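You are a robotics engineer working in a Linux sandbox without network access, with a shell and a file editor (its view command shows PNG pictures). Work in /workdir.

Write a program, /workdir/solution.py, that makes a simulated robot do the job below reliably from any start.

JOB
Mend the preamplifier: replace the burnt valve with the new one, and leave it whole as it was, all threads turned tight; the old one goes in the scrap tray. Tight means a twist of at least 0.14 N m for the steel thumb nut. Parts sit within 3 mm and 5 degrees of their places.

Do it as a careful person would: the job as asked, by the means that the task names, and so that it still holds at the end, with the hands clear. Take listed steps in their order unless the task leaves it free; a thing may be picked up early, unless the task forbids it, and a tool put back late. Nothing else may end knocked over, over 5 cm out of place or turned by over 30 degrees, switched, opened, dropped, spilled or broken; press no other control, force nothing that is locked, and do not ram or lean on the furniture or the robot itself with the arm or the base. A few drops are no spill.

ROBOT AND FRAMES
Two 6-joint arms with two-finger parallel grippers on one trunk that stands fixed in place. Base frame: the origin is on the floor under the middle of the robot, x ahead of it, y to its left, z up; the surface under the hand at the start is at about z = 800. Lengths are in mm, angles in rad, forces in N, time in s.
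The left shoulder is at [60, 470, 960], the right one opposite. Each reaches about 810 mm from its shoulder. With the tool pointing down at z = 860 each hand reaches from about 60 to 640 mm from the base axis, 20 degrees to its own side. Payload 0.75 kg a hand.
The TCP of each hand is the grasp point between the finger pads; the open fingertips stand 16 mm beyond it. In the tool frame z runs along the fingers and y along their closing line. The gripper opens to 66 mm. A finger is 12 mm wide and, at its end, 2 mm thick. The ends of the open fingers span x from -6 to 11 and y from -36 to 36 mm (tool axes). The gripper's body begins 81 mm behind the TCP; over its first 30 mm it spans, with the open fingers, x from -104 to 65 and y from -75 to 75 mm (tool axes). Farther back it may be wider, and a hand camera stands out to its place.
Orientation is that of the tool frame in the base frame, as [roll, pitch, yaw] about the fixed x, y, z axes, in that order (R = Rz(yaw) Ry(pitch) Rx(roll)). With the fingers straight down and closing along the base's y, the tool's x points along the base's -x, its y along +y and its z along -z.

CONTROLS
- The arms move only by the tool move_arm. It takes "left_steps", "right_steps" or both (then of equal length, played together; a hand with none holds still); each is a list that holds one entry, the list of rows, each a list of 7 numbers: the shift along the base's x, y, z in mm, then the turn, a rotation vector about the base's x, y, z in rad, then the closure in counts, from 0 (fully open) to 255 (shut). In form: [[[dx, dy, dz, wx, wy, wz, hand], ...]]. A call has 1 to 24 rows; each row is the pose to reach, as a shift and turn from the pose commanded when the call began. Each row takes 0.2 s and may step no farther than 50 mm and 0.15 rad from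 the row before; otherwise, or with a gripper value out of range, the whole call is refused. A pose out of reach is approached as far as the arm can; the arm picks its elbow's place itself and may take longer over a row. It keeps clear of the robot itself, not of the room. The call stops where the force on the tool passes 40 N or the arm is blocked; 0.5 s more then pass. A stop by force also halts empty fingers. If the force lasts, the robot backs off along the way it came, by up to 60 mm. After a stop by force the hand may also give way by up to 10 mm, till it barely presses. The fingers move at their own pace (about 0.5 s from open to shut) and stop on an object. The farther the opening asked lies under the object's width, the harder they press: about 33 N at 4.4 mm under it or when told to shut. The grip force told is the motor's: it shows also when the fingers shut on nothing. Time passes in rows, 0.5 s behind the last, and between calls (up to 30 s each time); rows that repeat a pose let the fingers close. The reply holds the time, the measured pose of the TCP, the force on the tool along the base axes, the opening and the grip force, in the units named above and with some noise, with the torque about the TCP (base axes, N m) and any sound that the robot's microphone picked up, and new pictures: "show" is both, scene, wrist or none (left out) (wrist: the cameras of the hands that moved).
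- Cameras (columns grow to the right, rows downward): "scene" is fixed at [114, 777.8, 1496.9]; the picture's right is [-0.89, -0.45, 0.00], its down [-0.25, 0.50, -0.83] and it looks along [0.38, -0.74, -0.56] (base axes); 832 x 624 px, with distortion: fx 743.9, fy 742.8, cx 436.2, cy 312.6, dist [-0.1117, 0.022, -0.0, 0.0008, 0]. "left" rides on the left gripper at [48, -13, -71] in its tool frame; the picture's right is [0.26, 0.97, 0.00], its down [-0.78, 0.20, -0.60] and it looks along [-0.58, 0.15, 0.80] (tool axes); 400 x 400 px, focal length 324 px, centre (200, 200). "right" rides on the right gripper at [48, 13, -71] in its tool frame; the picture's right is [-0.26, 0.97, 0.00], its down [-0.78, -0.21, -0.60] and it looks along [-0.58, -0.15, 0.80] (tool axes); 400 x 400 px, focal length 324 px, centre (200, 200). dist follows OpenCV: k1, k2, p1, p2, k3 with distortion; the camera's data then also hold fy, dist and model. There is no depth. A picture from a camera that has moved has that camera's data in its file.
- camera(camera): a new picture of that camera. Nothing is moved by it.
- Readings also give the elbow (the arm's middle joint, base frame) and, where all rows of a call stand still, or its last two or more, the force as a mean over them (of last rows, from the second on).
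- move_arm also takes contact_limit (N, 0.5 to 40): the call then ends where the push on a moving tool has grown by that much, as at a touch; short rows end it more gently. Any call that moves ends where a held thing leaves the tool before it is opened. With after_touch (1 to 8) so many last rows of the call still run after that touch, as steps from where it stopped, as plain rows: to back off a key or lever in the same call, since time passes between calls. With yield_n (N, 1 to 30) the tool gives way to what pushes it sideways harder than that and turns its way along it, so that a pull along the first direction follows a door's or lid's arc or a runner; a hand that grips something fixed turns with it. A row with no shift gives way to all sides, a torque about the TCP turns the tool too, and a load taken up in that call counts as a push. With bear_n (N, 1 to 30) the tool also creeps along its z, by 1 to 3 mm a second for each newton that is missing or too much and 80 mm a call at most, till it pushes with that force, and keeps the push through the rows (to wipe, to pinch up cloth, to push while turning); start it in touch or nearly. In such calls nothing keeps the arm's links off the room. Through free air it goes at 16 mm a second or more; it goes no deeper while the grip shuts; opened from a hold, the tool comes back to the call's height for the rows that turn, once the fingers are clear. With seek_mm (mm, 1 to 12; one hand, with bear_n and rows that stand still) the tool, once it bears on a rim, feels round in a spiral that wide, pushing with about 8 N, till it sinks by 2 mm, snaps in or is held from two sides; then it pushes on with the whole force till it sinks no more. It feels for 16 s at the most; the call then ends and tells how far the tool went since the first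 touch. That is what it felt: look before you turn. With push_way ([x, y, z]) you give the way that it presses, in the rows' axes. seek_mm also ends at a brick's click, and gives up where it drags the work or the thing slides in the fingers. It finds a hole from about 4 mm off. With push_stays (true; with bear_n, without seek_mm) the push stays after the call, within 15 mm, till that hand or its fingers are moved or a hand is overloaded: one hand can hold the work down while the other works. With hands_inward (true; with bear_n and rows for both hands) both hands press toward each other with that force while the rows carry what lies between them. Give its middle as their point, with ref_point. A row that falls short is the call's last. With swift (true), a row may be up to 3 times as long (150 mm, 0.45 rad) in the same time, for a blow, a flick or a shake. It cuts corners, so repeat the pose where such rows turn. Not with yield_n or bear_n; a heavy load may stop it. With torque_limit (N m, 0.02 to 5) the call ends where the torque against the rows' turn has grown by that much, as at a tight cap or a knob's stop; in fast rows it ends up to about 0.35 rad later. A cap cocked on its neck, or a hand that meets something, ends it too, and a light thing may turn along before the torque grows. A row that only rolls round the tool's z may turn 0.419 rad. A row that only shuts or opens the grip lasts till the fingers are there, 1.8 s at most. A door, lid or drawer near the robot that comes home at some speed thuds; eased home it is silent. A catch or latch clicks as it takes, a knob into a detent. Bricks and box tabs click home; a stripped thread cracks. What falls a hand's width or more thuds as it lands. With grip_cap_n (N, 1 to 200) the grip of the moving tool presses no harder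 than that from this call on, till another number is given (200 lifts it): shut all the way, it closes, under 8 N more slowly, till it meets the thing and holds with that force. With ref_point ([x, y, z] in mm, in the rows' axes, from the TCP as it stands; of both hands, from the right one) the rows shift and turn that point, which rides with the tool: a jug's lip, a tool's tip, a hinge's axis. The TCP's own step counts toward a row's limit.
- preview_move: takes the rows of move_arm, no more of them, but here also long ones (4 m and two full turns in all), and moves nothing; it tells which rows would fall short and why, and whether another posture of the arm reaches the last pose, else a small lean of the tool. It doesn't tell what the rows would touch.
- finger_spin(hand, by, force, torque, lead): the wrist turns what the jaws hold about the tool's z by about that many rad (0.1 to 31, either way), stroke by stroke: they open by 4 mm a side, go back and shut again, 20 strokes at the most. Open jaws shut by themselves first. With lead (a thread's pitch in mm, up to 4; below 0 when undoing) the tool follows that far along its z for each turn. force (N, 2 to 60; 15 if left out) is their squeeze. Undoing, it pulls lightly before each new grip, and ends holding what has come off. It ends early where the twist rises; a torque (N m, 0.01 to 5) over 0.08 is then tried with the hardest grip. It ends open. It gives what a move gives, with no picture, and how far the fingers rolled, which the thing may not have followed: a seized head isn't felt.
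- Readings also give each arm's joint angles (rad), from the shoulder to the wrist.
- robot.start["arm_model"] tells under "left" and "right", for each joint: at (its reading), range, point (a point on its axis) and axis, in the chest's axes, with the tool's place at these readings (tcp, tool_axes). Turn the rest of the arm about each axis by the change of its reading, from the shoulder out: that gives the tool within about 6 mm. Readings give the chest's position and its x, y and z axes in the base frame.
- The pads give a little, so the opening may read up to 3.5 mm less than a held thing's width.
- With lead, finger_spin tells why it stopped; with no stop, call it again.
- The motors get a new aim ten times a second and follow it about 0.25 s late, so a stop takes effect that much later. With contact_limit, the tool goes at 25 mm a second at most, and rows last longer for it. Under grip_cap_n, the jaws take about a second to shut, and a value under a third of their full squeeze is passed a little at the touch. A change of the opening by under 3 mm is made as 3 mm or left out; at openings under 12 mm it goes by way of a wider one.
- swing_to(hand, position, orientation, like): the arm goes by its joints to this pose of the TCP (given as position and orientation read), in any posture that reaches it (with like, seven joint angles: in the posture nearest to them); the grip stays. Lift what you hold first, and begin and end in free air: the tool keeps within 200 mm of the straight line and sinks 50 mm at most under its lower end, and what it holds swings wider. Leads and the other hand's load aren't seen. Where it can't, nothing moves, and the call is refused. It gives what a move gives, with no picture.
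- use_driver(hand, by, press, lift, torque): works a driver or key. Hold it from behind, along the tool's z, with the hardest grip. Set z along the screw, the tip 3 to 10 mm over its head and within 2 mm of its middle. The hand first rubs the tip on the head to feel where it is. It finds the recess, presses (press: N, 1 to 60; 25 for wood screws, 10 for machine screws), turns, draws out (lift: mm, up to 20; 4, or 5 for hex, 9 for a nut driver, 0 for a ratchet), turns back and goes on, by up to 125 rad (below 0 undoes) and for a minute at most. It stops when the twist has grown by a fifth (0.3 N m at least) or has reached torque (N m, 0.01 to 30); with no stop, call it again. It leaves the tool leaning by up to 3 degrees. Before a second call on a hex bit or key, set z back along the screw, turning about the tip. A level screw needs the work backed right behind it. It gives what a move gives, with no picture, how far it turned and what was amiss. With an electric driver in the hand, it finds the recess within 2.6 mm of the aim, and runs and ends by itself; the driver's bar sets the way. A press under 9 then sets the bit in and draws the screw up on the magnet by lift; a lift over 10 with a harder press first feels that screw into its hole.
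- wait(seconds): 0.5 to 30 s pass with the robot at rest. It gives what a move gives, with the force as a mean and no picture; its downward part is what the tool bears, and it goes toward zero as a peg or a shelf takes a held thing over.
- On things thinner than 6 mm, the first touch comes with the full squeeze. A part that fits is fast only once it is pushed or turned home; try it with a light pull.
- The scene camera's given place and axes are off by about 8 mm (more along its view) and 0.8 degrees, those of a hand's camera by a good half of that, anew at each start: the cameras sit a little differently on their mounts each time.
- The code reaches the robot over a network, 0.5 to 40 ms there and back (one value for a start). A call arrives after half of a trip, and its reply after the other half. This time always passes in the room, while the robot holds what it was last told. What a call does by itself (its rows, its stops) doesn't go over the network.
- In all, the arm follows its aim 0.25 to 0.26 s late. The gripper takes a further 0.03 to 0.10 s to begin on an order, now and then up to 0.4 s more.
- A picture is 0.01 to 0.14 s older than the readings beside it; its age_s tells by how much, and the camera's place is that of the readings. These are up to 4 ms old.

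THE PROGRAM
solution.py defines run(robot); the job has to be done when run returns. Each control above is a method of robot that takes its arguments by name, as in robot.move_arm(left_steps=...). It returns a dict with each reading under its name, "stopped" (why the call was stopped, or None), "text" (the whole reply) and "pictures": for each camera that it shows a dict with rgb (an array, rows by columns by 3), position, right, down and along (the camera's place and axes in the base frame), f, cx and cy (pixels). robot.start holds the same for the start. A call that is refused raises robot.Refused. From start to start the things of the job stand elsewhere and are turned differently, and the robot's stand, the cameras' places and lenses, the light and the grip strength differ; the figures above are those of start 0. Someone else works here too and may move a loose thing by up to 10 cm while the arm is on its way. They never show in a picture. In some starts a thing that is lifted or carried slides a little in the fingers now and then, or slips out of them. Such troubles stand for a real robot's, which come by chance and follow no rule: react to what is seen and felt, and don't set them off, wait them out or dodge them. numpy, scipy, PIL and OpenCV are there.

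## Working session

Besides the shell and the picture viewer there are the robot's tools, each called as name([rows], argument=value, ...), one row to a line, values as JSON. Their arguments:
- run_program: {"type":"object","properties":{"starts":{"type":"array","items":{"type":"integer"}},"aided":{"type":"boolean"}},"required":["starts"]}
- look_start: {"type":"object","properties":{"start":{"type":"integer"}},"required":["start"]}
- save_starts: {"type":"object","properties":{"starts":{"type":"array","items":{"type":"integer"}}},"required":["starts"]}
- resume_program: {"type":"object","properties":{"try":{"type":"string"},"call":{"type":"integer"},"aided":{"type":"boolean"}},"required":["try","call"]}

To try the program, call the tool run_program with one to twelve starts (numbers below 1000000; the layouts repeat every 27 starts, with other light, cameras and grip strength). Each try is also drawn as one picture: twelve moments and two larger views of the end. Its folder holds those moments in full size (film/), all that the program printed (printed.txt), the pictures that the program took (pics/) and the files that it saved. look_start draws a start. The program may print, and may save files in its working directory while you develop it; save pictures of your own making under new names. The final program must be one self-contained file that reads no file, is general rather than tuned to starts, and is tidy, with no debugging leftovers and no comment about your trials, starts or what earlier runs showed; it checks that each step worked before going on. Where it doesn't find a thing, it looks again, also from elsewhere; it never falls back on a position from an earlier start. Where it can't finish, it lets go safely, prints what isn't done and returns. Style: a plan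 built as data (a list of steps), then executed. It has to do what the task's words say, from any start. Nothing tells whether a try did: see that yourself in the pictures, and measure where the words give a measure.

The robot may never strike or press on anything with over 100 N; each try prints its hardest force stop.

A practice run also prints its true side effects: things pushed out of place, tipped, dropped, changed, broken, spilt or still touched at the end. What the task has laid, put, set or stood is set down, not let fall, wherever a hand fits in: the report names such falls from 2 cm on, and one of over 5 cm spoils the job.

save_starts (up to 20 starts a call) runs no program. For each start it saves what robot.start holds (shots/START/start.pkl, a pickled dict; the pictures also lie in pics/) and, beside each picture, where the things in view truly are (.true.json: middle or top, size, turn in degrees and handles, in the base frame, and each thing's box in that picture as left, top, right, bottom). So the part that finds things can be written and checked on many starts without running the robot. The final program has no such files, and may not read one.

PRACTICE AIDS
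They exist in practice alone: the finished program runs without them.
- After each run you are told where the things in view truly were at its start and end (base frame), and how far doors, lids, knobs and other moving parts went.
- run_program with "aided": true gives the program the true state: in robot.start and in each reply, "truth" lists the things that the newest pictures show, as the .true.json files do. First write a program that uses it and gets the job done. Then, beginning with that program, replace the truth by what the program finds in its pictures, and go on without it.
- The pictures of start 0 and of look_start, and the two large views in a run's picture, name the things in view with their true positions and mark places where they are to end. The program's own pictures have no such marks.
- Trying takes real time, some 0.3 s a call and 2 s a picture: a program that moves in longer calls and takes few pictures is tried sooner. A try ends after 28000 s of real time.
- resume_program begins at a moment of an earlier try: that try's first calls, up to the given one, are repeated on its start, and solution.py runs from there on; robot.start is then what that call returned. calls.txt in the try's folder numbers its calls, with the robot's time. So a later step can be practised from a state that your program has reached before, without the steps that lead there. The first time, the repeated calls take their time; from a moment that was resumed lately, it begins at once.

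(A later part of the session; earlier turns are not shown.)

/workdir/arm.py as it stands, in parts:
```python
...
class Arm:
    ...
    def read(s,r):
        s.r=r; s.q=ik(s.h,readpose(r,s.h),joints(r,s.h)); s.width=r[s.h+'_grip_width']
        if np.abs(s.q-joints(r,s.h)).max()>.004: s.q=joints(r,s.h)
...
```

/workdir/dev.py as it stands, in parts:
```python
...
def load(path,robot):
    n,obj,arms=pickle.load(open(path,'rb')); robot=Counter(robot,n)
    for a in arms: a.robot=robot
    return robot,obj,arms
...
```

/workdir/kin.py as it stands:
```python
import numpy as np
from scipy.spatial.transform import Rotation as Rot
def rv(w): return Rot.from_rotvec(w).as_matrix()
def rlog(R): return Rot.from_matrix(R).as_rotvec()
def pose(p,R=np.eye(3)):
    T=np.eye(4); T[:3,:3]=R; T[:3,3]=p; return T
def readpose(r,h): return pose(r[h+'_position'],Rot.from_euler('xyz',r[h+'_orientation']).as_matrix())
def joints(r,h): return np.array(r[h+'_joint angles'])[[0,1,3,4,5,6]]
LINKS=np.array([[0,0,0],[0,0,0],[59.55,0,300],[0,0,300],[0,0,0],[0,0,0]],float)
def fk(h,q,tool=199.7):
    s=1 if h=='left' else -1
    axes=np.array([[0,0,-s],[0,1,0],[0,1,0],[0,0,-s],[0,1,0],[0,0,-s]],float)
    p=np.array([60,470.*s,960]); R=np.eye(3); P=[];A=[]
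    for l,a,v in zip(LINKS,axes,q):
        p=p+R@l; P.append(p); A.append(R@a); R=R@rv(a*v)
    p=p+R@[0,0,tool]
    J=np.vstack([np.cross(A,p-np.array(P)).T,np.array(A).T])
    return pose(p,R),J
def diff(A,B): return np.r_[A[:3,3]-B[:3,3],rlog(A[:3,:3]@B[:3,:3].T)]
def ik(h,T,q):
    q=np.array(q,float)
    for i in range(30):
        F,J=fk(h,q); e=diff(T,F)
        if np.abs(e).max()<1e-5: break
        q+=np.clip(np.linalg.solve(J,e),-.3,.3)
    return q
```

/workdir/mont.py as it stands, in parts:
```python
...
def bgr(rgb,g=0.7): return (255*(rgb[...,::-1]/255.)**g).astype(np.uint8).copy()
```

```bash
cd /workdir && cat arm.py sk.py dev.py solution.py
```

```text
from model import *
np.set_printoptions(precision=1,suppress=True,linewidth=200)
DOWN=np.diag([-1.,1,-1]); DEG=np.pi/180
def ori(yaw=0,tilt=0): return rv([0,0,yaw*DEG])@rv([0,-tilt*DEG,0])@DOWN
def counts(w): return float(np.clip(255*(1-w/66),0,255))
def blend(A,B,t): return nudge(A,diff(B,A)*t)
def show6(d): return np.round(d*[1,1,1,57.3,57.3,57.3],1)
class Arm:
    def __init__(s,robot,h,base):
        s.robot=robot; s.h=h; s.base=base; s.dq=np.zeros(6); s.read(robot.start); s.want=66; s.calls=0
        s.mount=inv(readpose(robot.start,h))@View(robot.start['pictures'][h]).given
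        s.qc=s.q-s.lag(s.q)[0]
        s.P=np.diag(np.r_[np.array([1.5,1.2,1.5,3,3,2.5])*DEG,[.7]*3,[.2*DEG]*3,15,15,4,.4*DEG,.4*DEG,2*DEG]**2); s.qseen=s.q
    def read(s,r):
        s.r=r; s.q=ik(s.h,readpose(r,s.h),joints(r,s.h)); s.width=r[s.h+'_grip_width']
        if np.abs(s.q-joints(r,s.h)).max()>.004: s.q=joints(r,s.h)
    def lag(s,q):
        r=59.55*np.cos(q[1])+300*np.sin(q[1])+300*np.sin(q[1]+q[2])
        return np.array([0,.038*r,8.5,0,0,0])/1e3,np.array([2,.027*r,7,3,3,2])/1e3
    def tool(s,q=None): return s.base@fk(s.h,(s.q if q is None else q)+s.dq)[0]
    def solve(s,T,q=None): return ik(s.h,inv(s.base)@T,(s.q if q is None else q)+s.dq)-s.dq
    def command(s,qcs,widths=None,**kw):
        C0=fk(s.h,s.qc)[0]; widths=[s.want]*len(qcs) if widths is None else widths
        rows=[[*map(float,diff(fk(s.h,q)[0],C0)),counts(w)] for q,w in zip(qcs,widths)]
        r=s.robot.move_arm(**{s.h+'_steps':[rows]},**kw); s.want=widths[-1]; s.qc=qcs[-1]; s.read(r); return r
    def follow(s,qs,hold=1,width=None,**kw):
        qcs=[]; at=s.q.copy(); mid,half=s.lag(s.q); side=np.clip((s.qc+mid-s.q)/half,-1.3,1.3); start=s.q
        for q in qs:
            step=q-at; go=np.abs(step)>4e-4; side=np.where(go,np.sign(step),side); at=np.where(go,q,at)
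            mid,half=s.lag(q); qcs.append(at-mid+side*half)
        qcs+=[qcs[-1]]*hold
        if width is not None: s.want=width
        for k in range(0,len(qcs),24):
            r=s.command(qcs[k:k+24],**kw)
            if r['stopped']: print('STOP',r['stopped']); s.qc=s.q-s.lag(s.q)[0]; return r
        return r
    def path(s,T,step=20,turn=.11,ease=True):
        A=s.tool(); d=diff(T,A); n=max(np.linalg.norm(d[:3])/step,np.linalg.norm(d[3:])/turn)
        n=int(np.ceil(n*1.5))+1 if ease else max(1,int(np.ceil(n))); t=np.arange(1,n+1)/n
        if ease: t=t*t*(3-2*t)
        qs=[]; q=s.q
        for k in t: q=s.solve(blend(A,T,k),q); qs.append(q)
        return qs
    def anchor(s,moved):
        mid,half=s.lag(s.q); s.qc=np.where(np.abs(moved)>.004,s.q-mid+np.sign(moved)*half,s.qc)
    def go(s,T,step=28,**kw):
        q0=s.q; qs=s.path(T,step); r=s.follow(qs,**kw)
        s.anchor(qs[-1]-(qs[-3] if len(qs)>2 else q0)); return r
    def trim(s,T,tol=.5,tries=5,point=(0,0,0),verbose=False):
        P=pose(point)
        for k in range(tries):
            e=diff(T@P,s.tool()@P)
            if verbose: print('   trim',show6(e))
            if np.linalg.norm(e[:3])<tol and np.linalg.norm(e[3:])<.7*DEG: break
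            J=np.stack([diff(s.tool(s.q+1e-4*d)@P,s.tool()@P)/1e-4 for d in np.eye(6)],1); w=np.array([1,1,1,40,40,40])
            A=J*w[:,None]; d=np.linalg.solve(A.T@A+np.diag([20,60,40,10,10,5])**2,A.T@(e*w))
            mid,half=s.lag(s.q); side=np.clip((s.qc+mid-s.q)/half,-1,1); act=np.abs(d)>5e-4
            slack=np.maximum(.8-side*np.sign(d),0)*np.sign(d)*half; q0=s.q
            goal=s.qc+act*(slack+d); s.command([s.qc+act*(slack+d/2),goal,goal])
        return e
    def cam(s): return s.tool()@s.mount
    def picture(s):
        r=s.robot.camera(camera=s.h); v=View(r['pictures'][s.h]); hide_fingers(v,s.mount,s.width); return v
    def shift(s,x):
        M=nudge(s.mount,x[6:12]); c=np.array([0,0,900.]); R=rv(x[15:]); return s.dq+x[:6],M,pose(c+x[12:15]-R@c,R)@s.base
    def look(s,shape,view=None,wide=False):
        v=view or s.picture(); cam0=s.cam()
        def f(x): dq,M,B=s.shift(x); return diff(B@fk(s.h,s.q+dq)[0]@M,cam0)
        J=np.stack([f(1e-5*d)/1e-5 for d in np.eye(18)],1)
        far=min(np.abs(s.q-s.qseen).sum(),2)+.03; P=s.P+np.diag(np.r_[[.1*DEG]*6,[0]*6,[.4]*3,[.02*DEG]*3]**2)*far
        C=J@P@J.T; N=np.diag(np.r_[[.15]*3,[.05*DEG]*3]**2); prior=inv(4*C+4*N)
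        cam,H,sup,n=search(v,shape,cam0,prior,44,2,(-.06,0,.06)) if wide else search(v,shape,cam0,prior,8,1)
        z=diff(cam,cam0); before=s.tool()
        if sup>.45:
            x=P@J.T@np.linalg.solve(np.eye(6)+H@(C+N),(H+prior)@z); s.P=P-P@J.T@np.linalg.solve(np.eye(6)+H@(C+N),H@J@P)
            s.dq,s.mount,s.base=s.shift(x); s.qseen=s.q
        print(' look',s.h,round(sup,2),n,show6(diff(s.tool(),before)),'at',s.tool()[:3,3])
        return v
    def grip(s,w,rows=3,**kw): return s.command([s.qc]*rows,[w]*rows,**kw)
    def roll(s,by,rise=0,step=.38,**kw):
        n=int(np.ceil(abs(by)/step)); C0=fk(s.h,s.qc)[0]; axis=-C0[:3,2]; sg=1 if s.h=='left' else -1; q0=s.q
        rows=[[0,0,rise*k/n,*map(float,axis*by*k/n),counts(s.want)] for k in range(1,n+1)]
        r=s.robot.move_arm(**{s.h+'_steps':[rows]},**kw); s.read(r)
        s.qc=ik(s.h,pose([0,0,rise])@fk(s.h,s.qc+[0,0,0,0,0,sg*by])[0],s.qc+[0,0,0,0,0,sg*by])
        if r['stopped']: s.qc[5]=s.q[5]
        return r
    def bias(s,force,q=None):
        q=s.q if q is None else q
        J=fk(s.h,q+s.dq)[1]; return q-s.lag(q)[0]+(J[:3].T@(s.base[:3,:3].T@np.array(force,float)))/1e3/np.array([200,200,200,50,50,20])
    def press(s,force,q=None,rows=3,hold=0,**kw):
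        goal=s.bias(force,q); rows=max(rows,int(np.abs(goal-s.qc).max()/.03)+1)
        return s.command([s.qc+(goal-s.qc)*min(1,(k+1)/rows) for k in range(rows+hold)],**kw)
from arm import *
import dev
def skew(p): return np.cross(np.eye(3),p)
def locate(view,shape,cam,guess,sigma,span=10,tries=1):
    """Pose of a thing whose shape is given in its own frame."""
    c0=inv(guess)@cam; J=-np.eye(6); J[:3,3:]=skew(c0[:3,3])
    prior=inv(J@np.diag(np.array(sigma,float)**2)@J.T)
    c,H,sup,n=search(view,shape,c0,prior,span,tries)
    return cam@inv(c),sup,n
def nut_shape(): return nut(Shape(),0,z=14)
def twist(a,by,width,step=.38,**kw):
    n=int(np.ceil(abs(by)/step)); axis=-fk(a.h,a.qc)[0][:3,2]; sg=1 if a.h=='left' else -1
    rows=[[0,0,0,*map(float,axis*by*k/n),counts(width)] for k in range(0 if width!=a.want else 1,n+1)]
    r=a.robot.move_arm(**{a.h+'_steps':[rows]},**kw); a.read(r); a.want=width; a.qc=a.qc+[0,0,0,0,0,sg*by]
    if r['stopped']: a.qc=a.q.copy()
    return r
def lean(a,side,force=0,q=None):
    q=a.q if q is None else q; mid,half=a.lag(q); qc=q-mid; qc[5]=a.qc[5]
    r=np.linalg.norm(fk(a.h,q)[1][:3,1]); qc[1]+=side*half[1]+force*r/200e3
    return a.command([qc,qc])
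def twist(a,by,width,pivot=(2.5,0,14),step=.36,hold=0,**kw):
    n=int(np.ceil(abs(by)/step)); sg=1 if a.h=='left' else -1; P=pose(pivot)
    at=lambda q:(a.tool(q)@P)[:2,3]; goal=at(a.q); q=a.q.copy(); qc=a.qc.copy(); qcs=[qc.copy()]*(width!=a.want); half=a.lag(q)[1]
    for k in range(n):
        prev=q.copy(); q[5]+=sg*by/n
        J=np.stack([(at(q+1e-4*np.eye(6)[j])-at(q))/1e-4 for j in (3,4)],1); q[3:5]+=np.linalg.solve(J,goal-at(q))
        qc[5]+=sg*by/n
        if abs(by)>.3: qc[3:5]=(q+np.clip((q-prev)/5e-4,-1,1)*half)[3:5]
        qcs.append(qc.copy())
    qcs+=qcs[-1:]*hold
    r=a.command(qcs,[width]*len(qcs),swift=True,**kw)
    if r['stopped']: a.qc=a.q.copy()
    return r
def twist(a,by,width,pivot=(2.5,0,14),step=.36,hold=0,**kw):
    n=int(np.ceil(abs(by)/step)); sg=1 if a.h=='left' else -1; P=pose(pivot)
    at=lambda q:(a.tool(q)@P)[:2,3]; goal=at(a.q); q=a.q.copy(); qc=a.qc.copy(); qcs=[qc.copy()]*(width!=a.want)
    for k in range(n):
        prev=q.copy(); q[5]+=sg*by/n
        J=np.stack([(at(q+1e-4*np.eye(6)[j])-at(q))/1e-4 for j in (3,4)],1); q[3:5]+=np.linalg.solve(J,goal-at(q))
        qc=qc+(q-prev)*[1,1,1,1.3,1.3,1]; qcs.append(qc)
    qcs+=qcs[-1:]*hold
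    r=a.command(qcs,[width]*len(qcs),swift=True,**kw)
    if r['stopped']: a.qc=a.q.copy()
    return r
def nudge_to(a,target,point,gain=.7):
    P=pose(point); at=lambda q:(a.tool(q)@P)[:3,3]; e=np.array(target)-at(a.q)
    J=np.stack([(at(a.q+1e-4*d)-at(a.q))/1e-4 for d in np.eye(6)[:3]],1)
    qc=a.qc+np.r_[gain*np.linalg.solve(J,e),0,0,0]; a.command([qc]); return e
PV=pose([2.5,0,0])
def unscrew(L,y,S,st):
    L.want=34; L.go(pose([0,y,1000],ori(-90))@inv(PV)); L.look(S); L.go(pose([0,y,975],ori(-90))@inv(PV)); L.look(S)
    T=pose([0,y,961],ori(-90))@inv(PV); L.go(T); L.trim(T); lean(L,0)
    for k in range(20):
        twist(L,np.pi,0)
        if k>=12:
            z=L.tool()[2,3]; q=L.q; L.press([0,0,9],rows=2); st('pull',1)
            if L.tool()[2,3]>z+2.5: break
            L.press([0,0,0],q,rows=2)
        elif k%4==0: st('turn',1)
        twist(L,-np.pi,32); nudge_to(L,[0,y,961.4+.4*k],(2.5,0,0))
    p=L.tool(); L.go(pose([0,0,30])@p); st('off',1)
def setdown(L,x,y,z,yaw,st,width=36,high=1010):
    L.go(pose([*L.tool()[:2,3],high],L.tool()[:3,:3])); L.go(pose([x,y,high],ori(yaw))); L.go(pose([x,y,z+12],ori(yaw))); st('over')
    L.go(pose([x,y,z-4],ori(yaw))); st('down'); lean(L,0); L.grip(width,1); L.go(pose([x,y,z+50],ori(yaw))); st('left',1)
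import pickle,os,numpy as np,cv2
class Counter:
    def __init__(s,robot,n=0): s._r=robot; s.n=n; s.start=robot.start; s.Refused=robot.Refused; s.last=robot.start
    def __getattr__(s,k):
        f=getattr(s._r,k)
        def g(**kw):
            s.n+=1; s.last=f(**kw); return s.last
        return g
def save(name,robot,obj,arms):
    for a in arms: a.robot=None
    pickle.dump((robot.n,obj,arms),open(f'state_{name}.pkl','wb')); print('STATE',name,'call',robot.n)
    for a in arms: a.robot=robot
def load(path,robot):
    n,obj,arms=pickle.load(open(path,'rb')); robot=Counter(robot,n)
    for a in arms: a.robot=robot
    return robot,obj,arms
def truth(r,name): return [(t['centre'],t['yaw'],t['tilt']) for t in r.get('truth',[]) if t['name']==name and 'centre' in t]
def wrench(a): r=a.r; return np.r_[r.get(a.h+'_mean force',r[a.h+'_contact_force'])],r[a.h+'_ft_torque'],r[a.h+'_grip_width'],r[a.h+'_grip_force']
def extra(r): return [l for l in r['text'].split('\n') if not l.startswith(('left_','right_','chest','time_s','left joints','right joints'))]
import sys; sys.path.insert(0,'/workdir')
from sk import *
def run(robot):
    robot,G,(L,R)=dev.load('/workdir/runs/018_start19/state_plugged.pkl',robot)
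    name='screening can'
    def st(tag,pic=False):
        tr=''
        if pic: r=robot.camera(camera='left'); tr=dev.truth(r,name)
        print(tag,round(L.r['time_s']),L.tool()[:3,3],dev.wrench(L)[0],L.width,dev.extra(L.r),tr)
    P=inv(pose([3.4,0,0])); L.want=50; S=chassis(Shape())
    L.go(pose([0,0,1010],ori(90))); L.go(pose([-100,315,1010],ori(0))); L.go(pose([-100,315,900],ori(0))); st('see',1)
    T=pose([-100,315,870],ori(0))@P; L.go(T); L.trim(T); lean(L,0); L.grip(0,1); st('grip',1)
    L.go(pose([0,0,160])@T); st('lift',1); L.go(pose([0,0,1030],ori(90))@P); L.look(S)
    T=pose([0,0,976],ori(90))@P; L.go(T); L.look(S); L.trim(T); st('over',1)
    for z in (968,960,945,930,922,916): L.go(pose([0,0,z],ori(90))@P); st('down',1)
    q=L.q
    for F in range(9,30,3):
        L.press([0,0,-F],q,rows=2); st(f'push {F}',1)
        if 'heard' in L.r['text']: break
    L.press([0,0,0]); L.grip(44,1); L.go(pose([0,0,1010],ori(90))); st('end',1)
    name='valve guard'; L.want=66
    L.go(pose([21,242,1010],ori(90))); L.go(pose([21,242,900],ori(90)));st('see',1); L.go(pose([21,242,860],ori(90))); st('see',1)
    T=pose([21,242,836],ori(90))@P; L.go(T); L.trim(T); lean(L,0); L.grip(0,1); st('grip',1)
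    L.go(pose([0,0,170])@T); st('lift',1); S=can(chassis(Shape())); L.go(pose([0,0,1000],ori(90))@P); 
    T=pose([0,0,964],ori(90))@P; L.go(T); L.trim(T); st('over',1)
    dev.save('guardover',robot,G,[L,R])
    for z in (959,955,950,945): L.follow([L.solve(pose([0,0,z],ori(90))@P)]); st('down',1)
    lean(L,0); L.grip(66,1); L.go(pose([0,0,1000],ori(90))); st('end',1)
    dev.save('guardon',robot,G,[L,R])
```

View /workdir/start0/pics/000_scene.png

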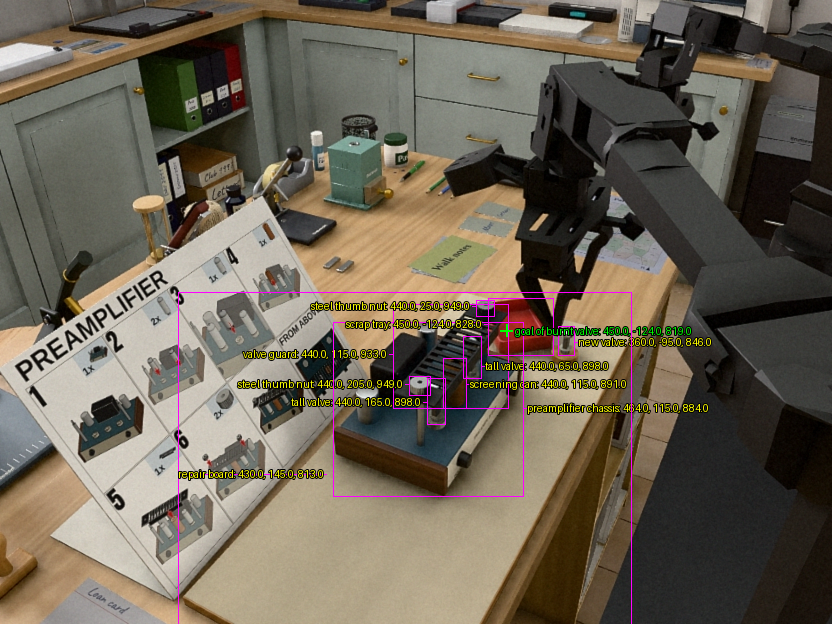

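```bash
cd /workdir && cat t10.py t11.py dims.py zoom.py mont.py; ls shots/0 shots/0/pics; python3 -c "
import json
print(open([__import__('glob').glob('shots/0/pics/*scene*.true.json')][0][0]).read()[:3500])"; ls runs
```

```text
from sk import *
import json,pickle,glob
from mont import montage
def shot(run,n,state,w=None):
    _,G,(L,R)=pickle.load(open(state,'rb')); d=json.load(open(f'runs/{run}/pics/{n:03d}_left.json')); d['rgb']=cv2.imread(f'runs/{run}/pics/{n:03d}_left.png')[...,::-1]
    v=View(d); st=pickle.load(open('shots/19/start.pkl','rb')); given=inv(readpose(st,'left'))@View(st['pictures']['left']).given
    T=v.given@inv(given); q=L.q.copy()
    best=None
    for q6 in(-2,-1,0,1,2):
        q=ik('left',T,np.r_[L.q[:5],q6]); e=np.abs(diff(fk('left',q)[0],T)).max()+abs(q[3])
        if best is None or e<best[0]: best=(e,q)
    if w: hide_fingers(v,L.mount,w)
    return v,L.tool(best[1])@L.mount,L
def valve(d,x=0,y=0,z=0):
    s=Shape(); s.name='side'; s.cyl(x,y,d['vr'],z+d['v0'],z+d['v1'],sides=14); s.name='rim'; s.ring(x,y,z+d['v1'],d['vr'],n=40); s.name='foot'; s.ring(x,y,z+d['v0'],d['vr'],n=40)
    return s
def socket(d):
    s=chassis(Shape()); s.name='sock'; s.ring(0,0,d['sz'],d['sr'],n=40); s.name='hole'; s.ring(0,0,d['sz'],d['hr'],n=30); s.cyl(0,0,d['sr'],859.4,d['sz']); s.name='sfoot'; s.ring(0,0,859.4,d['sr'],n=40)
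    for k in(-1,1):
        s.name='trim'; s.ring(0,k*50,d['tz'],d['tr'],n=40); s.name='tbase'; s.ring(0,k*50,d['tbz'],d['tbr'],n=40)
    return s
if __name__=='__main__':
    from dims import fitdims
    A='runs/018_start19/state_new.pkl'
    items=[dict(zip(('v','cam'),shot('017_start19',n,A,w))) for n,w in((337,19),(350,40),(354,40),(361,40))]+[dict(zip(('v','cam'),shot('018_start19',364,A,19)))]
    for k in(0,4): cv2.circle(items[k]['v'].hidden,(190,155),55,1,-1)
    d=dict(sz=866,sr=11.5,hr=6.5,tz=926,tr=11,tbz=866,tbr=11.5)
    import model
    old=Shape.cyl
    Shape.cyl=lambda s,x,y,r,z0,z1,sides=0: old(s,x,y,r,z0,924 if (abs(y)==50) else z1,sides)
    fitdims(items,socket,d,list(d),(6,5,4,4,3,3,2,2,2),3)
    ims=[draw(i['v'],socket(d),i['cam'],2)[:520,100:700] for i in items[1:4]]
    it=[dict(zip(('v','cam'),shot('018_start19',n,A,40))) for n in(338,340,343,345)]
    e=dict(vr=10,v0=7,v1=45)
    def nv(e):
        s=valve(e,-80,-210,820); s.name='holder'; s.ring(-80,-210,827,21,n=60); return s
    fitdims(it,nv,e,list(e),(10,8,6,5,4,3,2,2),3)
    ims+=[draw(i['v'],nv(e),i['cam'],2)[:520,100:700] for i in it[1:4]]
    print([show6(diff(i['cam'],shot('018_start19',n,A,40)[1])) for i,n in zip(it,(338,340,343,345))])
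    montage(ims,'v/a.png',3,440)
from t10 import *
from dims import fitdims
A='runs/018_start19/state_new.pkl'
def valve(d,x=0,y=0,z=0):
    s=Shape(); s.name='side'; s.cyl(x,y,d['vr'],z+d['v0'],z+d['v2'],sides=14); s.name='rim'; s.ring(x,y,z+d['v2'],d['vr'],n=40); s.name='skirt'; s.ring(x,y,z+d['v1'],d['vr'],n=40); s.name='foot'; s.ring(x,y,z+d['v0'],d['vr'],n=40)
    return s
it=[dict(zip(('v','cam'),shot('018_start19',n,A,40))) for n in(338,340,343,345)]
e=dict(vr=9.8,v0=7,v1=40,v2=44,hr=19.5,x=-80,y=-210)
def nv(e):
    s=valve(e,e['x'],e['y'],820); s.name='holder'; s.ring(e['x'],e['y'],827,e['hr'],n=60); s.cyl(e['x'],e['y'],e['hr'],815,827);s.name='hfoot'; s.ring(e['x'],e['y'],815,e['hr'],n=60); return s
fitdims(it,nv,e,list(e),(8,6,5,4,3,3,2,2,2),3,(.5,.003))
print([show6(diff(i['cam'],i['cam0'])) for i in it])
ims=[draw(i['v'],nv(e),i['cam'],4)[80:800,500:1050] for i in it[1:4:2]]
ims+=[cv2.resize(it[3]['v'].rgb[20:200,125:262,::-1],None,fx=4,fy=4,interpolation=cv2.INTER_CUBIC)]
B='runs/016_start19/state_valve.pkl'
it=[dict(zip(('v','cam'),shot('016_start19',n,B,50))) for n in(307,310,312)]
def bv(e):
    s=chassis(Shape()); s.cyls=[c for c in s.cyls if abs(c[1])!=50]
    s.name='side'; s.cyl(0,0,e['vr'],862+e['v0'],862+e['v2'],sides=14); s.name='rim'; s.ring(0,0,862+e['v2'],e['vr'],n=40); s.name='foot'; s.ring(0,0,862+e['v0'],e['vr'],n=40)
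    for k in(-1,1):
        s.name='trim'; s.ring(0,k*50,e['tz'],e['tr'],n=40); s.name='tskirt'; s.ring(0,k*50,e['tz1'],e['tr'],n=40); s.cyl(0,k*50,e['tr'],867,e['tz'])
    return s
e=dict(vr=9.8,v0=6,v2=44,tz=921,tz1=917,tr=11)
fitdims(it,bv,e,list(e),(8,6,5,4,3,3,2,2,2),3,(.5,.003))
ims+=[draw(it[2]['v'],bv(e),it[2]['cam'],3)[100:820,300:850]]
montage(ims,'v/a.png',4,340)
from model import *
import model, pickle, sys
np.set_printoptions(precision=2,suppress=True,linewidth=200)
def fitdims(items,build,D,keys,reaches=(4,3,3,2,2,2),sig=2.0,cs=(8,.06)):
    D0=dict(D); prior=np.diag(1/np.repeat(cs,3)**2); [it.setdefault("cam0",it["cam"]) for it in items]
    for reach in reaches:
        S=build(D); Ss=[build({**D,k:D[k]+.01}) for k in keys]; A=np.eye(len(keys))/sig**2; b=np.array([(D0[k]-D[k])/sig**2 for k in keys]); st={}
        for it in items:
            v=it['v']; cam=it['cam']=align(v,S,it["cam0"],prior,(reach,),it["cam"])[0]
            i,X,uv,n,pol,tag=visible(v,S,cam); off,w=match(v,uv,n,pol,reach); J=jac(v,cam,X,n)
            K=np.stack([((v.project(apply(inv(cam),s.edges(cam[:3,3])[0][i]))-uv)*n).sum(1)/.01 for s in Ss],1)
            W=.25*w/(1+(off/(.3*reach))**2)**2; Hc=J.T@(W[:,None]*J)+prior; B=J.T@(W[:,None]*K)
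            A+=K.T@(W[:,None]*K)-B.T@np.linalg.solve(Hc,B); b+=K.T@(W*off)-B.T@np.linalg.solve(Hc,J.T@(W*off))
            for t,o,ww in zip(tag,off,w): st.setdefault(t,[]).append(ww*(abs(o)<.7))
        d=np.linalg.solve(A,b)
        for k,x in zip(keys,d): D[k]+=1.3*x
    print({k:round(float(D[k]),2) for k in keys}); print({str(t):(len(x),round(float(np.mean(x)),2)) for t,x in st.items()})
if __name__=='__main__':
    F=pickle.load(open('fits.pkl','rb')); items=[]
    for f in F:
        if f['sup']>.58:
            v=View(f['r']['pictures'][f['h']]); hide_fingers(v,f['mount'],66); items.append(dict(v=v,cam=f['cam']))
    fitdims(items,whole,D,[k for k in D if k not in('lipb','sockr','sockz','tx0','tx1','ty','tz','kx','ky','kz','zf','canz')],(4,4,3,3,3,2,2,2,2,2))
import cv2,numpy as np,sys
def load(f,g=0.6):
    im=cv2.imread(f); return (255*(im/255.)**g).astype(np.uint8)
if __name__=='__main__':
    out=sys.argv[1]; k=float(sys.argv[2]); cols=int(sys.argv[3]); ims=[]
    for a in sys.argv[4:]:
        f,*r=a.split(':'); im=load(f)
        if r:
            x0,y0,x1,y1=map(int,r[0].split(',')); im=im[y0:y1,x0:x1]
        im=cv2.resize(im,None,fx=k,fy=k,interpolation=cv2.INTER_CUBIC)
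        cv2.putText(im,f.split('/')[-1],(5,15),0,.5,(0,255,255),1); ims.append(im)
    H=max(i.shape[0] for i in ims); W=max(i.shape[1] for i in ims)
    ims=[cv2.copyMakeBorder(i,0,H-i.shape[0],0,W-i.shape[1],0) for i in ims]
    while len(ims)%cols: ims.append(ims[0]*0)
    cv2.imwrite(out,np.vstack([np.hstack(ims[i:i+cols]) for i in range(0,len(ims),cols)]))
import cv2,numpy as np,pickle,sys
def montage(ims,out,cols,size=None):
    if size: ims=[cv2.resize(i,(size,int(size*i.shape[0]/i.shape[1])),interpolation=cv2.INTER_AREA) for i in ims]
    H=max(i.shape[0] for i in ims); W=max(i.shape[1] for i in ims)
    ims=[cv2.copyMakeBorder(i,0,H-i.shape[0],0,W-i.shape[1],0) for i in ims]
    while len(ims)%cols: ims.append(ims[0]*0)
    cv2.imwrite(out,np.vstack([np.hstack(ims[i:i+cols]) for i in range(0,len(ims),cols)]))
def bgr(rgb,g=0.7): return (255*(rgb[...,::-1]/255.)**g).astype(np.uint8).copy()
shots/0:
pics
start.pkl

shots/0/pics:
000_left.json
000_left.png
000_left.true.json
000_right.json
000_right.png
000_right.true.json
000_scene.json
000_scene.png
000_scene.true.json
{"time_s": 0.0, "things": [{"name": "valve guard", "centre": [440.0, 115.0, 933.0], "size": [210.0, 52.0, 17.0], "yaw": -90.0, "tilt": 0, "foot_top_z": [925.0, 942.0], "box": [393, 304, 508, 408]}, {"name": "tall valve", "centre": [440.0, 165.0, 898.0], "size": [22.0, 22.0, 71.0], "yaw": -90.0, "tilt": 0, "foot_top_z": [862.0, 933.0], "box": [427, 378, 445, 424]}, {"name": "tall valve", "centre": [440.0, 65.0, 898.0], "size": [22.0, 22.0, 71.0], "yaw": -90.0, "tilt": 0, "foot_top_z": [862.0, 933.0], "box": [463, 336, 481, 378]}, {"name": "new valve", "centre": [360.0, -95.0, 846.0], "size": [20.0, 20.0, 53.0], "yaw": 90.0, "tilt": 0, "foot_top_z": [820.0, 873.0], "box": [558, 326, 574, 355]}, {"name":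 "screening can", "centre": [440.0, 115.0, 891.0], "size": [28.0, 28.0, 60.0], "yaw": -90.0, "tilt": 0, "foot_top_z": [861.0, 921.0], "box": [443, 358, 466, 408]}, {"name": "steel thumb nut", "centre": [440.0, 205.0, 949.0], "size": [22.0, 22.0, 14.0], "yaw": -90.0, "tilt": 0, "foot_top_z": [942.0, 956.0], "box": [409, 376, 430, 395]}, {"name": "steel thumb nut", "centre": [440.0, 25.0, 949.0], "size": [22.0, 22.0, 14.0], "yaw": -90.0, "tilt": 0, "foot_top_z": [942.0, 956.0], "box": [476, 300, 494, 316]}, {"name": "burnt valve", "centre": [440.0, 115.0, 889.0], "size": [20.0, 20.0, 53.0], "yaw": -90.0, "tilt": 0, "foot_top_z": [862.0, 915.0]}, {"name": "scrap tray", "top": [450.0, -124.0, 819.0], "size": [104.0, 79.0], "yaw": 130.0}, {"name": "preamplifier chassis", "centre": [464.0, 115.0, 884.0], "size": [240.0, 165.0, 138.0], "yaw": -90.0, "tilt": 0, "foot_top_z": [815.0, 953.0], "box": [333, 322, 523, 496]}, {"name": "scrap tray", "centre": [450.0, -124.0, 828.0], "size": [110.0, 85.0, 26.0], "yaw": 130.0, "tilt": 0, "foot_top_z": [815.0, 841.0], "box": [488, 298, 553, 355]}, {"name": "repair board", "centre": [430.0, 145.0, 813.0], "size": [680.0, 290.0, 27.0], "yaw": -90.0, "tilt": 0, "foot_top_z": [800.0, 827.0], "box": [178, 292, 631, 652]}]}
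003_start0
004_start19
005_start19
005_start5
005_start8
006_start19
007_start19
008_start19
009_start19
010_start19
011_start19
012_start19
013_start19
014_start19
015_start19
016_start19
017_start19
018_start19
019_start19
```

```bash
cd /workdir && cat > t20.py <<'E'
import json,pickle,numpy as np,cv2
from mont import *
ims=[]
for s in range(27):
    T=json.load(open(f'shots/{s}/pics/000_scene.true.json'))['things']
    st=pickle.load(open(f'shots/{s}/start.pkl','rb'))
    g=[t for t in T if t['name']=='valve guard'][0]['centre']; tr=[t for t in T if t['name']=='scrap tray']
    print(s,g[:2],[(t.get('centre'),t['yaw']) for t in tr if 'centre' in t], np.round(st['left_position']),np.round(st['right_position']),np.round(st['pictures']['scene']['position']))
    if s in(0,3,5,6,13,18,24,8):
        ims+=[cv2.resize(bgr(st['pictures'][k]['rgb']),(w,240),interpolation=cv2.INTER_AREA) for k,w in(('scene',320),('left',240),('right',240))]
rows=[np.hstack(ims[i:i+6]) for i in range(0,len(ims),6)]
cv2.imwrite('v/a.png',np.vstack(rows))
E
python3 t20.py
```

```text
0 [440.0, 115.0] [([450.0, -124.0, 828.0], 130.0)] [ 289.  205. 1109.] [ 270. -101. 1108.] [ 114.  778. 1497.]
1 [440.0, 165.0] [] [ 316.  275. 1158.] [ 301. -470. 1157.] [-194. -514. 1668.]
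2 [440.0, 165.0] [([469.0, -42.0, 828.0], -40.0)] [ 294.  196. 1108.] [ 285.  -46. 1107.] [  20.  706. 1568.]
3 [440.0, 215.0] [] [ 286.  306. 1143.] [ 301. -471. 1157.] [ -77. -574. 1692.]
4 [440.0, 165.0] [] [ 337.  309. 1109.] [ 300. -469. 1157.] [ -12. -710. 1594.]
5 [390.0, 115.0] [([410.0, -80.0, 828.0], 77.0)] [ 298.  190. 1108.] [ 276.  -85. 1108.] [-259. -533. 1804.]
6 [390.0, 65.0] [([405.0, -128.0, 828.0], -164.0)] [ 315.  160. 1108.] [ 270. -100. 1108.] [ 113.  742. 1512.]
7 [440.0, 165.0] [([490.0, -55.0, 828.0], 90.0)] [ 290.  202. 1109.] [ 284.  -50. 1107.] [  74. 1052. 1793.]
8 [390.0, 215.0] [] [ 336.  321. 1133.] [ 301. -470. 1157.] [  59. 1056. 1865.]
9 [390.0, 215.0] [] [ 269.  321. 1192.] [ 300. -470. 1157.] [  -5. 1000. 1976.]
10 [390.0, 115.0] [([440.0, -105.0, 828.0], 90.0)] [ 306.  177. 1108.] [ 286.  -41. 1107.] [-259. 1055. 1452.]
11 [440.0, 115.0] [([450.0, -100.0, 828.0], -20.0)] [ 304.  180. 1109.] [ 280.  -67. 1107.] [  44.  705. 1520.]
12 [390.0, 115.0] [([417.0, -103.0, 828.0], 114.0)] [ 293.  197. 1109.] [ 286.  -41. 1107.] [ 155.  924. 1265.]
13 [490.0, 165.0] [([504.0, -68.0, 828.0], 81.0)] [ 383.  325. 1109.] [ 286.  -41. 1107.] [ -78. -735. 1624.]
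14 [440.0, 165.0] [([490.0, -55.0, 828.0], 90.0)] [ 315.  276. 1109.] [ 285.  -45. 1107.] [  27. 1146. 1654.]
15 [390.0, 65.0] [([440.0, -155.0, 828.0], 90.0)] [ 268.  109. 1108.] [ 272.  -97. 1107.] [   8.  619. 1599.]
16 [390.0, 65.0] [([301.0, -225.0, 828.0], -88.0)] [ 266.  115. 1131.] [ 269. -105. 1108.] [ -32.  653. 1606.]
17 [490.0, 165.0] [([514.0, -39.0, 828.0], -77.0)] [ 292.  200. 1109.] [ 286.  -46. 1107.] [ 264.  654. 1718.]
18 [390.0, 15.0] [([413.0, -198.0, 828.0], 71.0)] [ 276.   85. 1108.] [ 267. -110. 1132.] [ 118.  -52. 1841.]
19 [390.0, 165.0] [([440.0, -55.0, 828.0], 90.0)] [ 296.  195. 1108.] [ 286.  -43. 1108.] [ -89. 1148. 1596.]
20 [390.0, 65.0] [([440.0, -155.0, 828.0], 90.0)] [ 268.  108. 1137.] [ 276.  -84. 1107.] [ 153.  774. 1468.]
21 [490.0, 165.0] [([496.0, -86.0, 828.0], -97.0)] [ 334.  251. 1109.] [ 280.  -72. 1108.] [ 272.  776. 1566.]
22 [390.0, 165.0] [([415.0, -46.0, 828.0], -15.0)] [ 286.  209. 1140.] [ 301. -470. 1157.] [   5. -608. 1734.]
23 [440.0, 165.0] [([437.0, -40.0, 828.0], -102.0)] [ 336.  250. 1109.] [ 284.  -52. 1107.] [  14.   51. 2159.]
24 [490.0, 215.0] [([404.0, -85.0, 828.0], -28.0)] [ 290.  203. 1108.] [ 300. -471. 1156.] [  -6. 1016. 1899.]
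25 [390.0, 65.0] [([411.0, -117.0, 828.0], -180.0)] [ 259.  129. 1108.] [ 279.  -72. 1107.] [ 167.  748. 1520.]
26 [390.0, 65.0] [([339.0, -238.0, 828.0], -127.0)] [ 259.  130. 1108.] [ 275.  -89. 1134.] [ 116.  763. 1496.]
```

View /workdir/v/a.png

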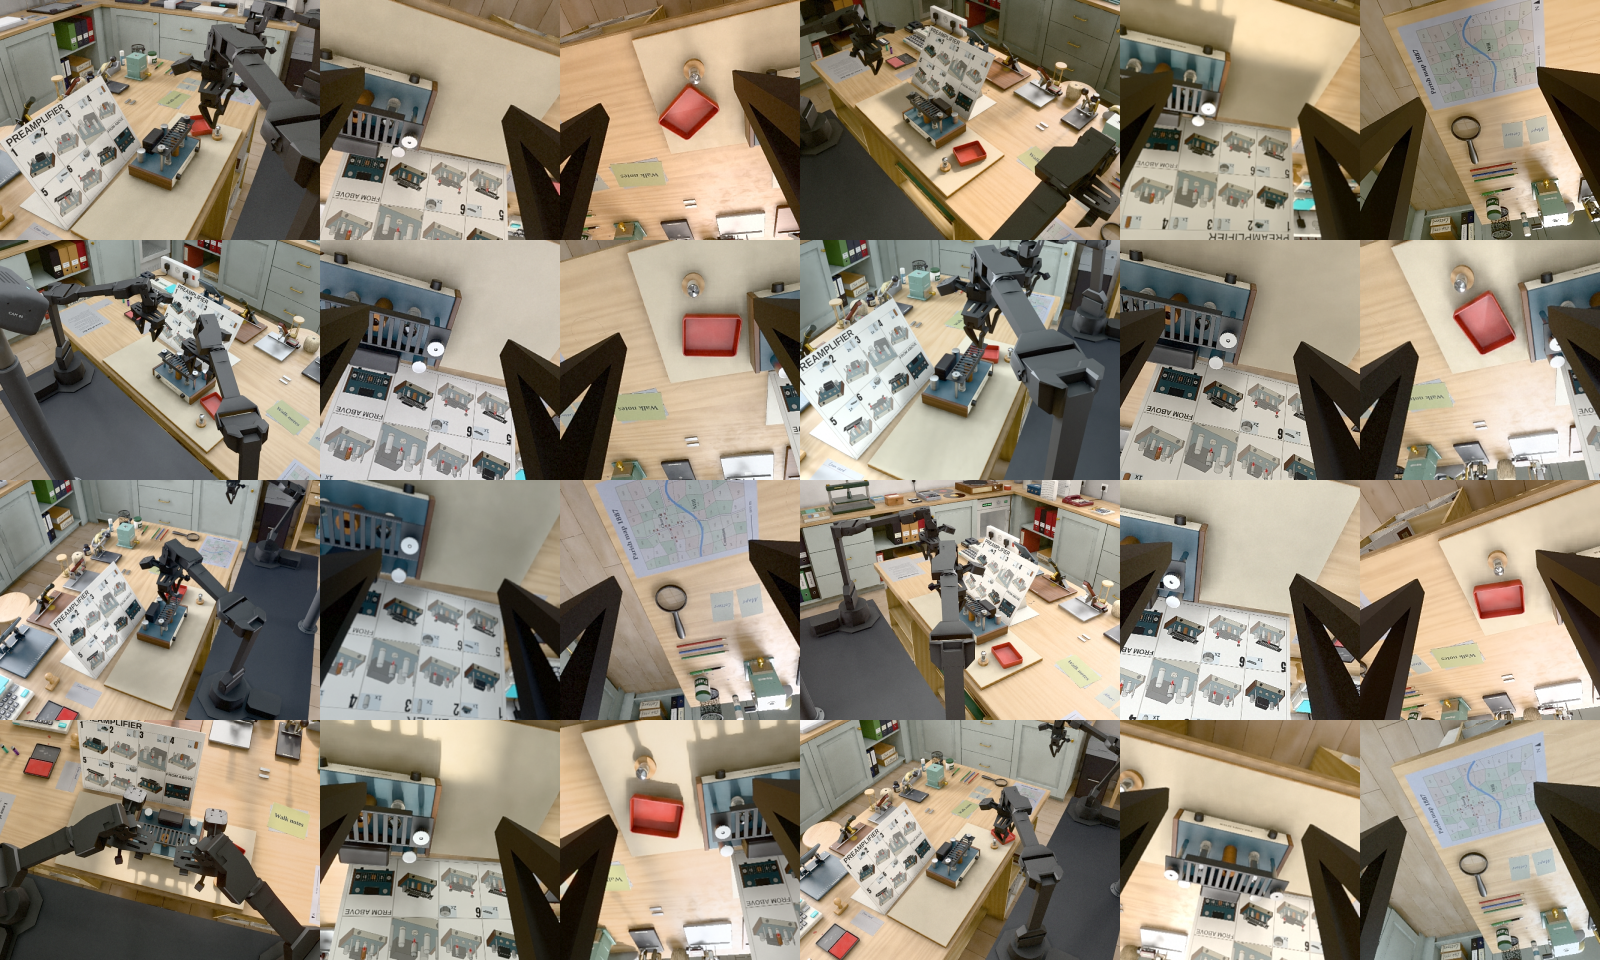

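```bash
cd /workdir && cat t8.py t9.py t7.py; python3 - <<'E'
import pickle
d=pickle.load(open('id.pkl','rb')); print(type(d),len(d))
st=pickle.load(open('shots/0/start.pkl','rb')); print([k for k in st]); print(st['left_position'],st['left_orientation'],st['left_joint angles'],st['chest position']); print({k:v for k,v in st['pictures']['left'].items() if k!='rgb'})
E
grep -h -i "heard\|STOP" runs/01*/printed.txt | cut -c1-330 | sort | uniq | head -14
```

```text
from kin import *
import pickle
np.set_printoptions(precision=2,suppress=True,linewidth=200)
log=pickle.load(open('runs/004_start19/log.pkl','rb')); out=pickle.load(open('id.pkl','rb'))
idx=[i for i,o in enumerate(out) if o[3]=='far']
for a in idx[:4]:
    U=[];W=[]
    for l,o in zip(log[a+4:a+88],out[a+4:a+88]):
        h=l['h']; r=l['r']; U.append(np.r_[(o[1]-o[0]),1]); W.append(np.r_[r[h+'_contact_force'],r[h+'_ft_torque']])
    U=np.array(U);W=np.array(W); J=fk(h,out[a][0])[1]; Jw=fk(h,out[a][0],0)[1]
    for nm,tau in (('wrist',np.c_[W[:,:3]@Jw[:3,:3]/1000,W[:,3:]@J[3:,3:]]),('tcp',np.c_[W[:,:3]@J[:3,:3]/1000,W[:,3:]@J[3:,3:]])):
        K=np.linalg.lstsq(U,tau,rcond=None)[0]; print(nm,'resid',(tau-U@K).std(0),'range',np.percentile(tau,5,0),np.percentile(tau,95,0)); print(K[:6].T.round(0)[:3,:3].tolist(),np.diag(K[:6])[3:])
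from kin import *
import pickle
np.set_printoptions(precision=2,suppress=True,linewidth=200)
log=pickle.load(open('runs/004_start19/log.pkl','rb')); out=pickle.load(open('id.pkl','rb'))
from collections import Counter
print(Counter((o[3],o[4]) for o in out))
key="_contact_force"
for H in ("left","right"):
  for nm in ("wrist",):
    L=[];T=[];R=[]
    for l,o in zip(log,out):
        h=l['h']; r=l['r']; q,qc=o[:2]
        F=np.array(r[h+key])/1000; M=np.array(r[h+'_ft_torque']); J=fk(h,q)[1]; Jw=fk(h,q,0)[1]
        tau=np.r_[F@Jw[:3,:3],M@J[3:,3:]] if nm=='wrist' else J.T@np.r_[F,M]
        L.append((q-qc)*1e3);T.append(tau);R.append([59.55*np.cos(q[1])+300*np.sin(q[1])+300*np.sin(q[1]+q[2]),300*np.sin(q[1]+q[2])])
    L,T,R=map(np.array,(L,T,R)); hs=np.array([o[4] for o in out]); ok=(np.abs(L)<45).all(1)&(hs==H); L,T,R=L[ok],T[ok],R[ok]; print(H,ok.sum(),np.unique(np.round(R[:,0],-2),return_counts=True))
    for j in range(6):
        A=np.c_[T[:,j],np.ones(len(T)),R[:,:1]/1000]; c=np.linalg.lstsq(A,L[:,j],rcond=None)[0]
        print(nm,j+1,'coef',c,'lag std',L[:,j].std().round(1),'resid',(L[:,j]-A@c).std().round(1),'tau std',T[:,j].std().round(2))
import pickle,numpy as np
np.set_printoptions(precision=1,suppress=True,linewidth=200)
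out=pickle.load(open('id.pkl','rb')); idx=[i for i,o in enumerate(out) if o[3]=='far']+[len(out)]
for a,b in zip(idx,idx[1:]):
    q=np.array([o[0] for o in out[a:b] if o[3] not in('via','swing')]); u=np.array([o[0]-o[1] for o in out[a:b] if o[3] not in('via','swing')])[1:]*1e3; dq=np.diff(q,axis=0)*1e3
    lo=np.array([np.median(u[dq[:,j]>3,j]) for j in range(6)]); hi=np.array([np.median(u[dq[:,j]<-3,j]) for j in range(6)])
    sd=np.array([np.r_[u[dq[:,j]>3,j]-lo[j],u[dq[:,j]<-3,j]-hi[j]].std() for j in range(6)])
    print(out[a][4],np.degrees(q[0]),'mid',(lo+hi)/2,'half',(hi-lo)/2,'sd',sd)
<class 'list'> 448
['stopped', 'text', 'time_s', 'left_position', 'left_orientation', 'left_contact_force', 'left_ft_torque', 'left_grip_width', 'left_grip_force', 'left_joint angles', 'left_elbow', 'right_position', 'right_orientation', 'right_contact_force', 'right_ft_torque', 'right_grip_width', 'right_grip_force', 'right_joint angles', 'right_elbow', 'chest position', 'chest axes', 'pictures', 'arm_model']
[288.6, 204.9, 1109.2] [3.133, -0.009, 3.14] [0.859, -0.009, 0.0, 1.419, 0.002, 1.747, 0.857] [0.1, -0.0, 959.9]
{'position': array([ 241.8,  190.3, 1181. ]), 'right': array([-0.2527,  0.9675,  0.0113]), 'down': array([0.7818, 0.1974, 0.5913]), 'along': array([ 0.5699,  0.1582, -0.8063]), 'f': 323.5, 'cx': 200.0, 'cy': 200.0, 'age_s': 0.096}
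again 263 [ -1.7  12.3   2.2  -1.2   1.2 -52.3] 0.01 0 16.8 6.6 ['stopped in row 3 (left hand): the held thing left the tool; the commanded pose is now the measured one'] [([395.0, 258.0, 949.0], -107.0, 0)]
again 300 [  4.5  16.7   5.7  -0.8   0.7 -47.5] 0.04 0 0.0 25.6 ['stopped in row 3 (left hand): the held thing left the tool; the commanded pose is now the measured one'] [([407.0, 261.0, 949.0], -111.0, 0)]
cap 14 279 [ 1.5 -4.1 11.2  0.3 -0.9 39.8] 0.0 0 0.0 23.4 ['stopped in row 3 (left hand): the held thing left the tool; the commanded pose is now the measured one'] [([395.0, 258.0, 949.0], -107.0, 0)]
more 254 [ -6.1 -12.1   5.1  -0.2   0.9  70.2] [ 0.1 -0.6  0.5] 0.01 0 0.0 ['stopped in row 1 (left hand): the held thing left the tool; the commanded pose is now the measured one'] 
pull 13 342 [  0.8   1.3 924.8] [ 3.4 -3.3 -4.6] 27.1 ['heard: pop'] [([391.0, 163.0, 900.0], -90.0, 1), ([415.0, 165.0, 884.0], -90.0, 0)]
pull 19 386 [  2.7  -1.2 923.8] [ 1.2 -0.9 -5.1] 18.8 ['heard: pop'] [([393.0, 161.0, 907.0], -90.0, 2), ([415.0, 165.0, 884.0], -90.0, 0)]
push 18 452 [  0.3   3.6 905.5] [ 7.1 -6.8 18.6] 19.1 ['heard: snap'] [([390.0, 165.0, 889.0], 169.0, 1), ([415.0, 165.0, 884.0], -90.0, 0)]
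push 18 497 [  0.4   4.9 912. ] [-2.9  2.9 21.4] 27.1 ['heard: snap'] [([390.0, 165.0, 891.0], -100.0, 0)]
turn 177 [ -0.3   4.3   3.1  -0.6  -0.5 -88.9] [ 0.2  0.7 -0.9] -0.01 0 19.8 30.2 ['stopped in row 10 (left hand): the held thing left the tool; the commanded pose is now the measured one'] 
turn 183 [  4.6   9.2  10.9   2.    0.8 -20.6] [-0.8  0.4 -1.5] 0.01 0 20.5 0.1 ['stopped in row 7 (left hand): the held thing left the tool; the commanded pose is now the measured one'] 
turn 247 [-1.2 -0.1 -0.5 -0.1  0.  53.7] [ 3.2 -0.5  1.6] -0.36 0 19.5 32.8 ['stopped in row 4 (left hand): the torque grew by the amount asked; the commanded pose is now the measured one'] [([390.0, 256.0, 949.0], -106.0, 0)]
turn 248 [-4.8 -8.9  3.3  0.3  0.7 73.4] [-1.4 -2.4  0.1] -0.11 0 14.5 ['stopped in row 4 (left hand): the torque grew by the amount asked; the commanded pose is now the measured one'] [([389.0, 256.0, 949.0], -70.0, 0)]
```

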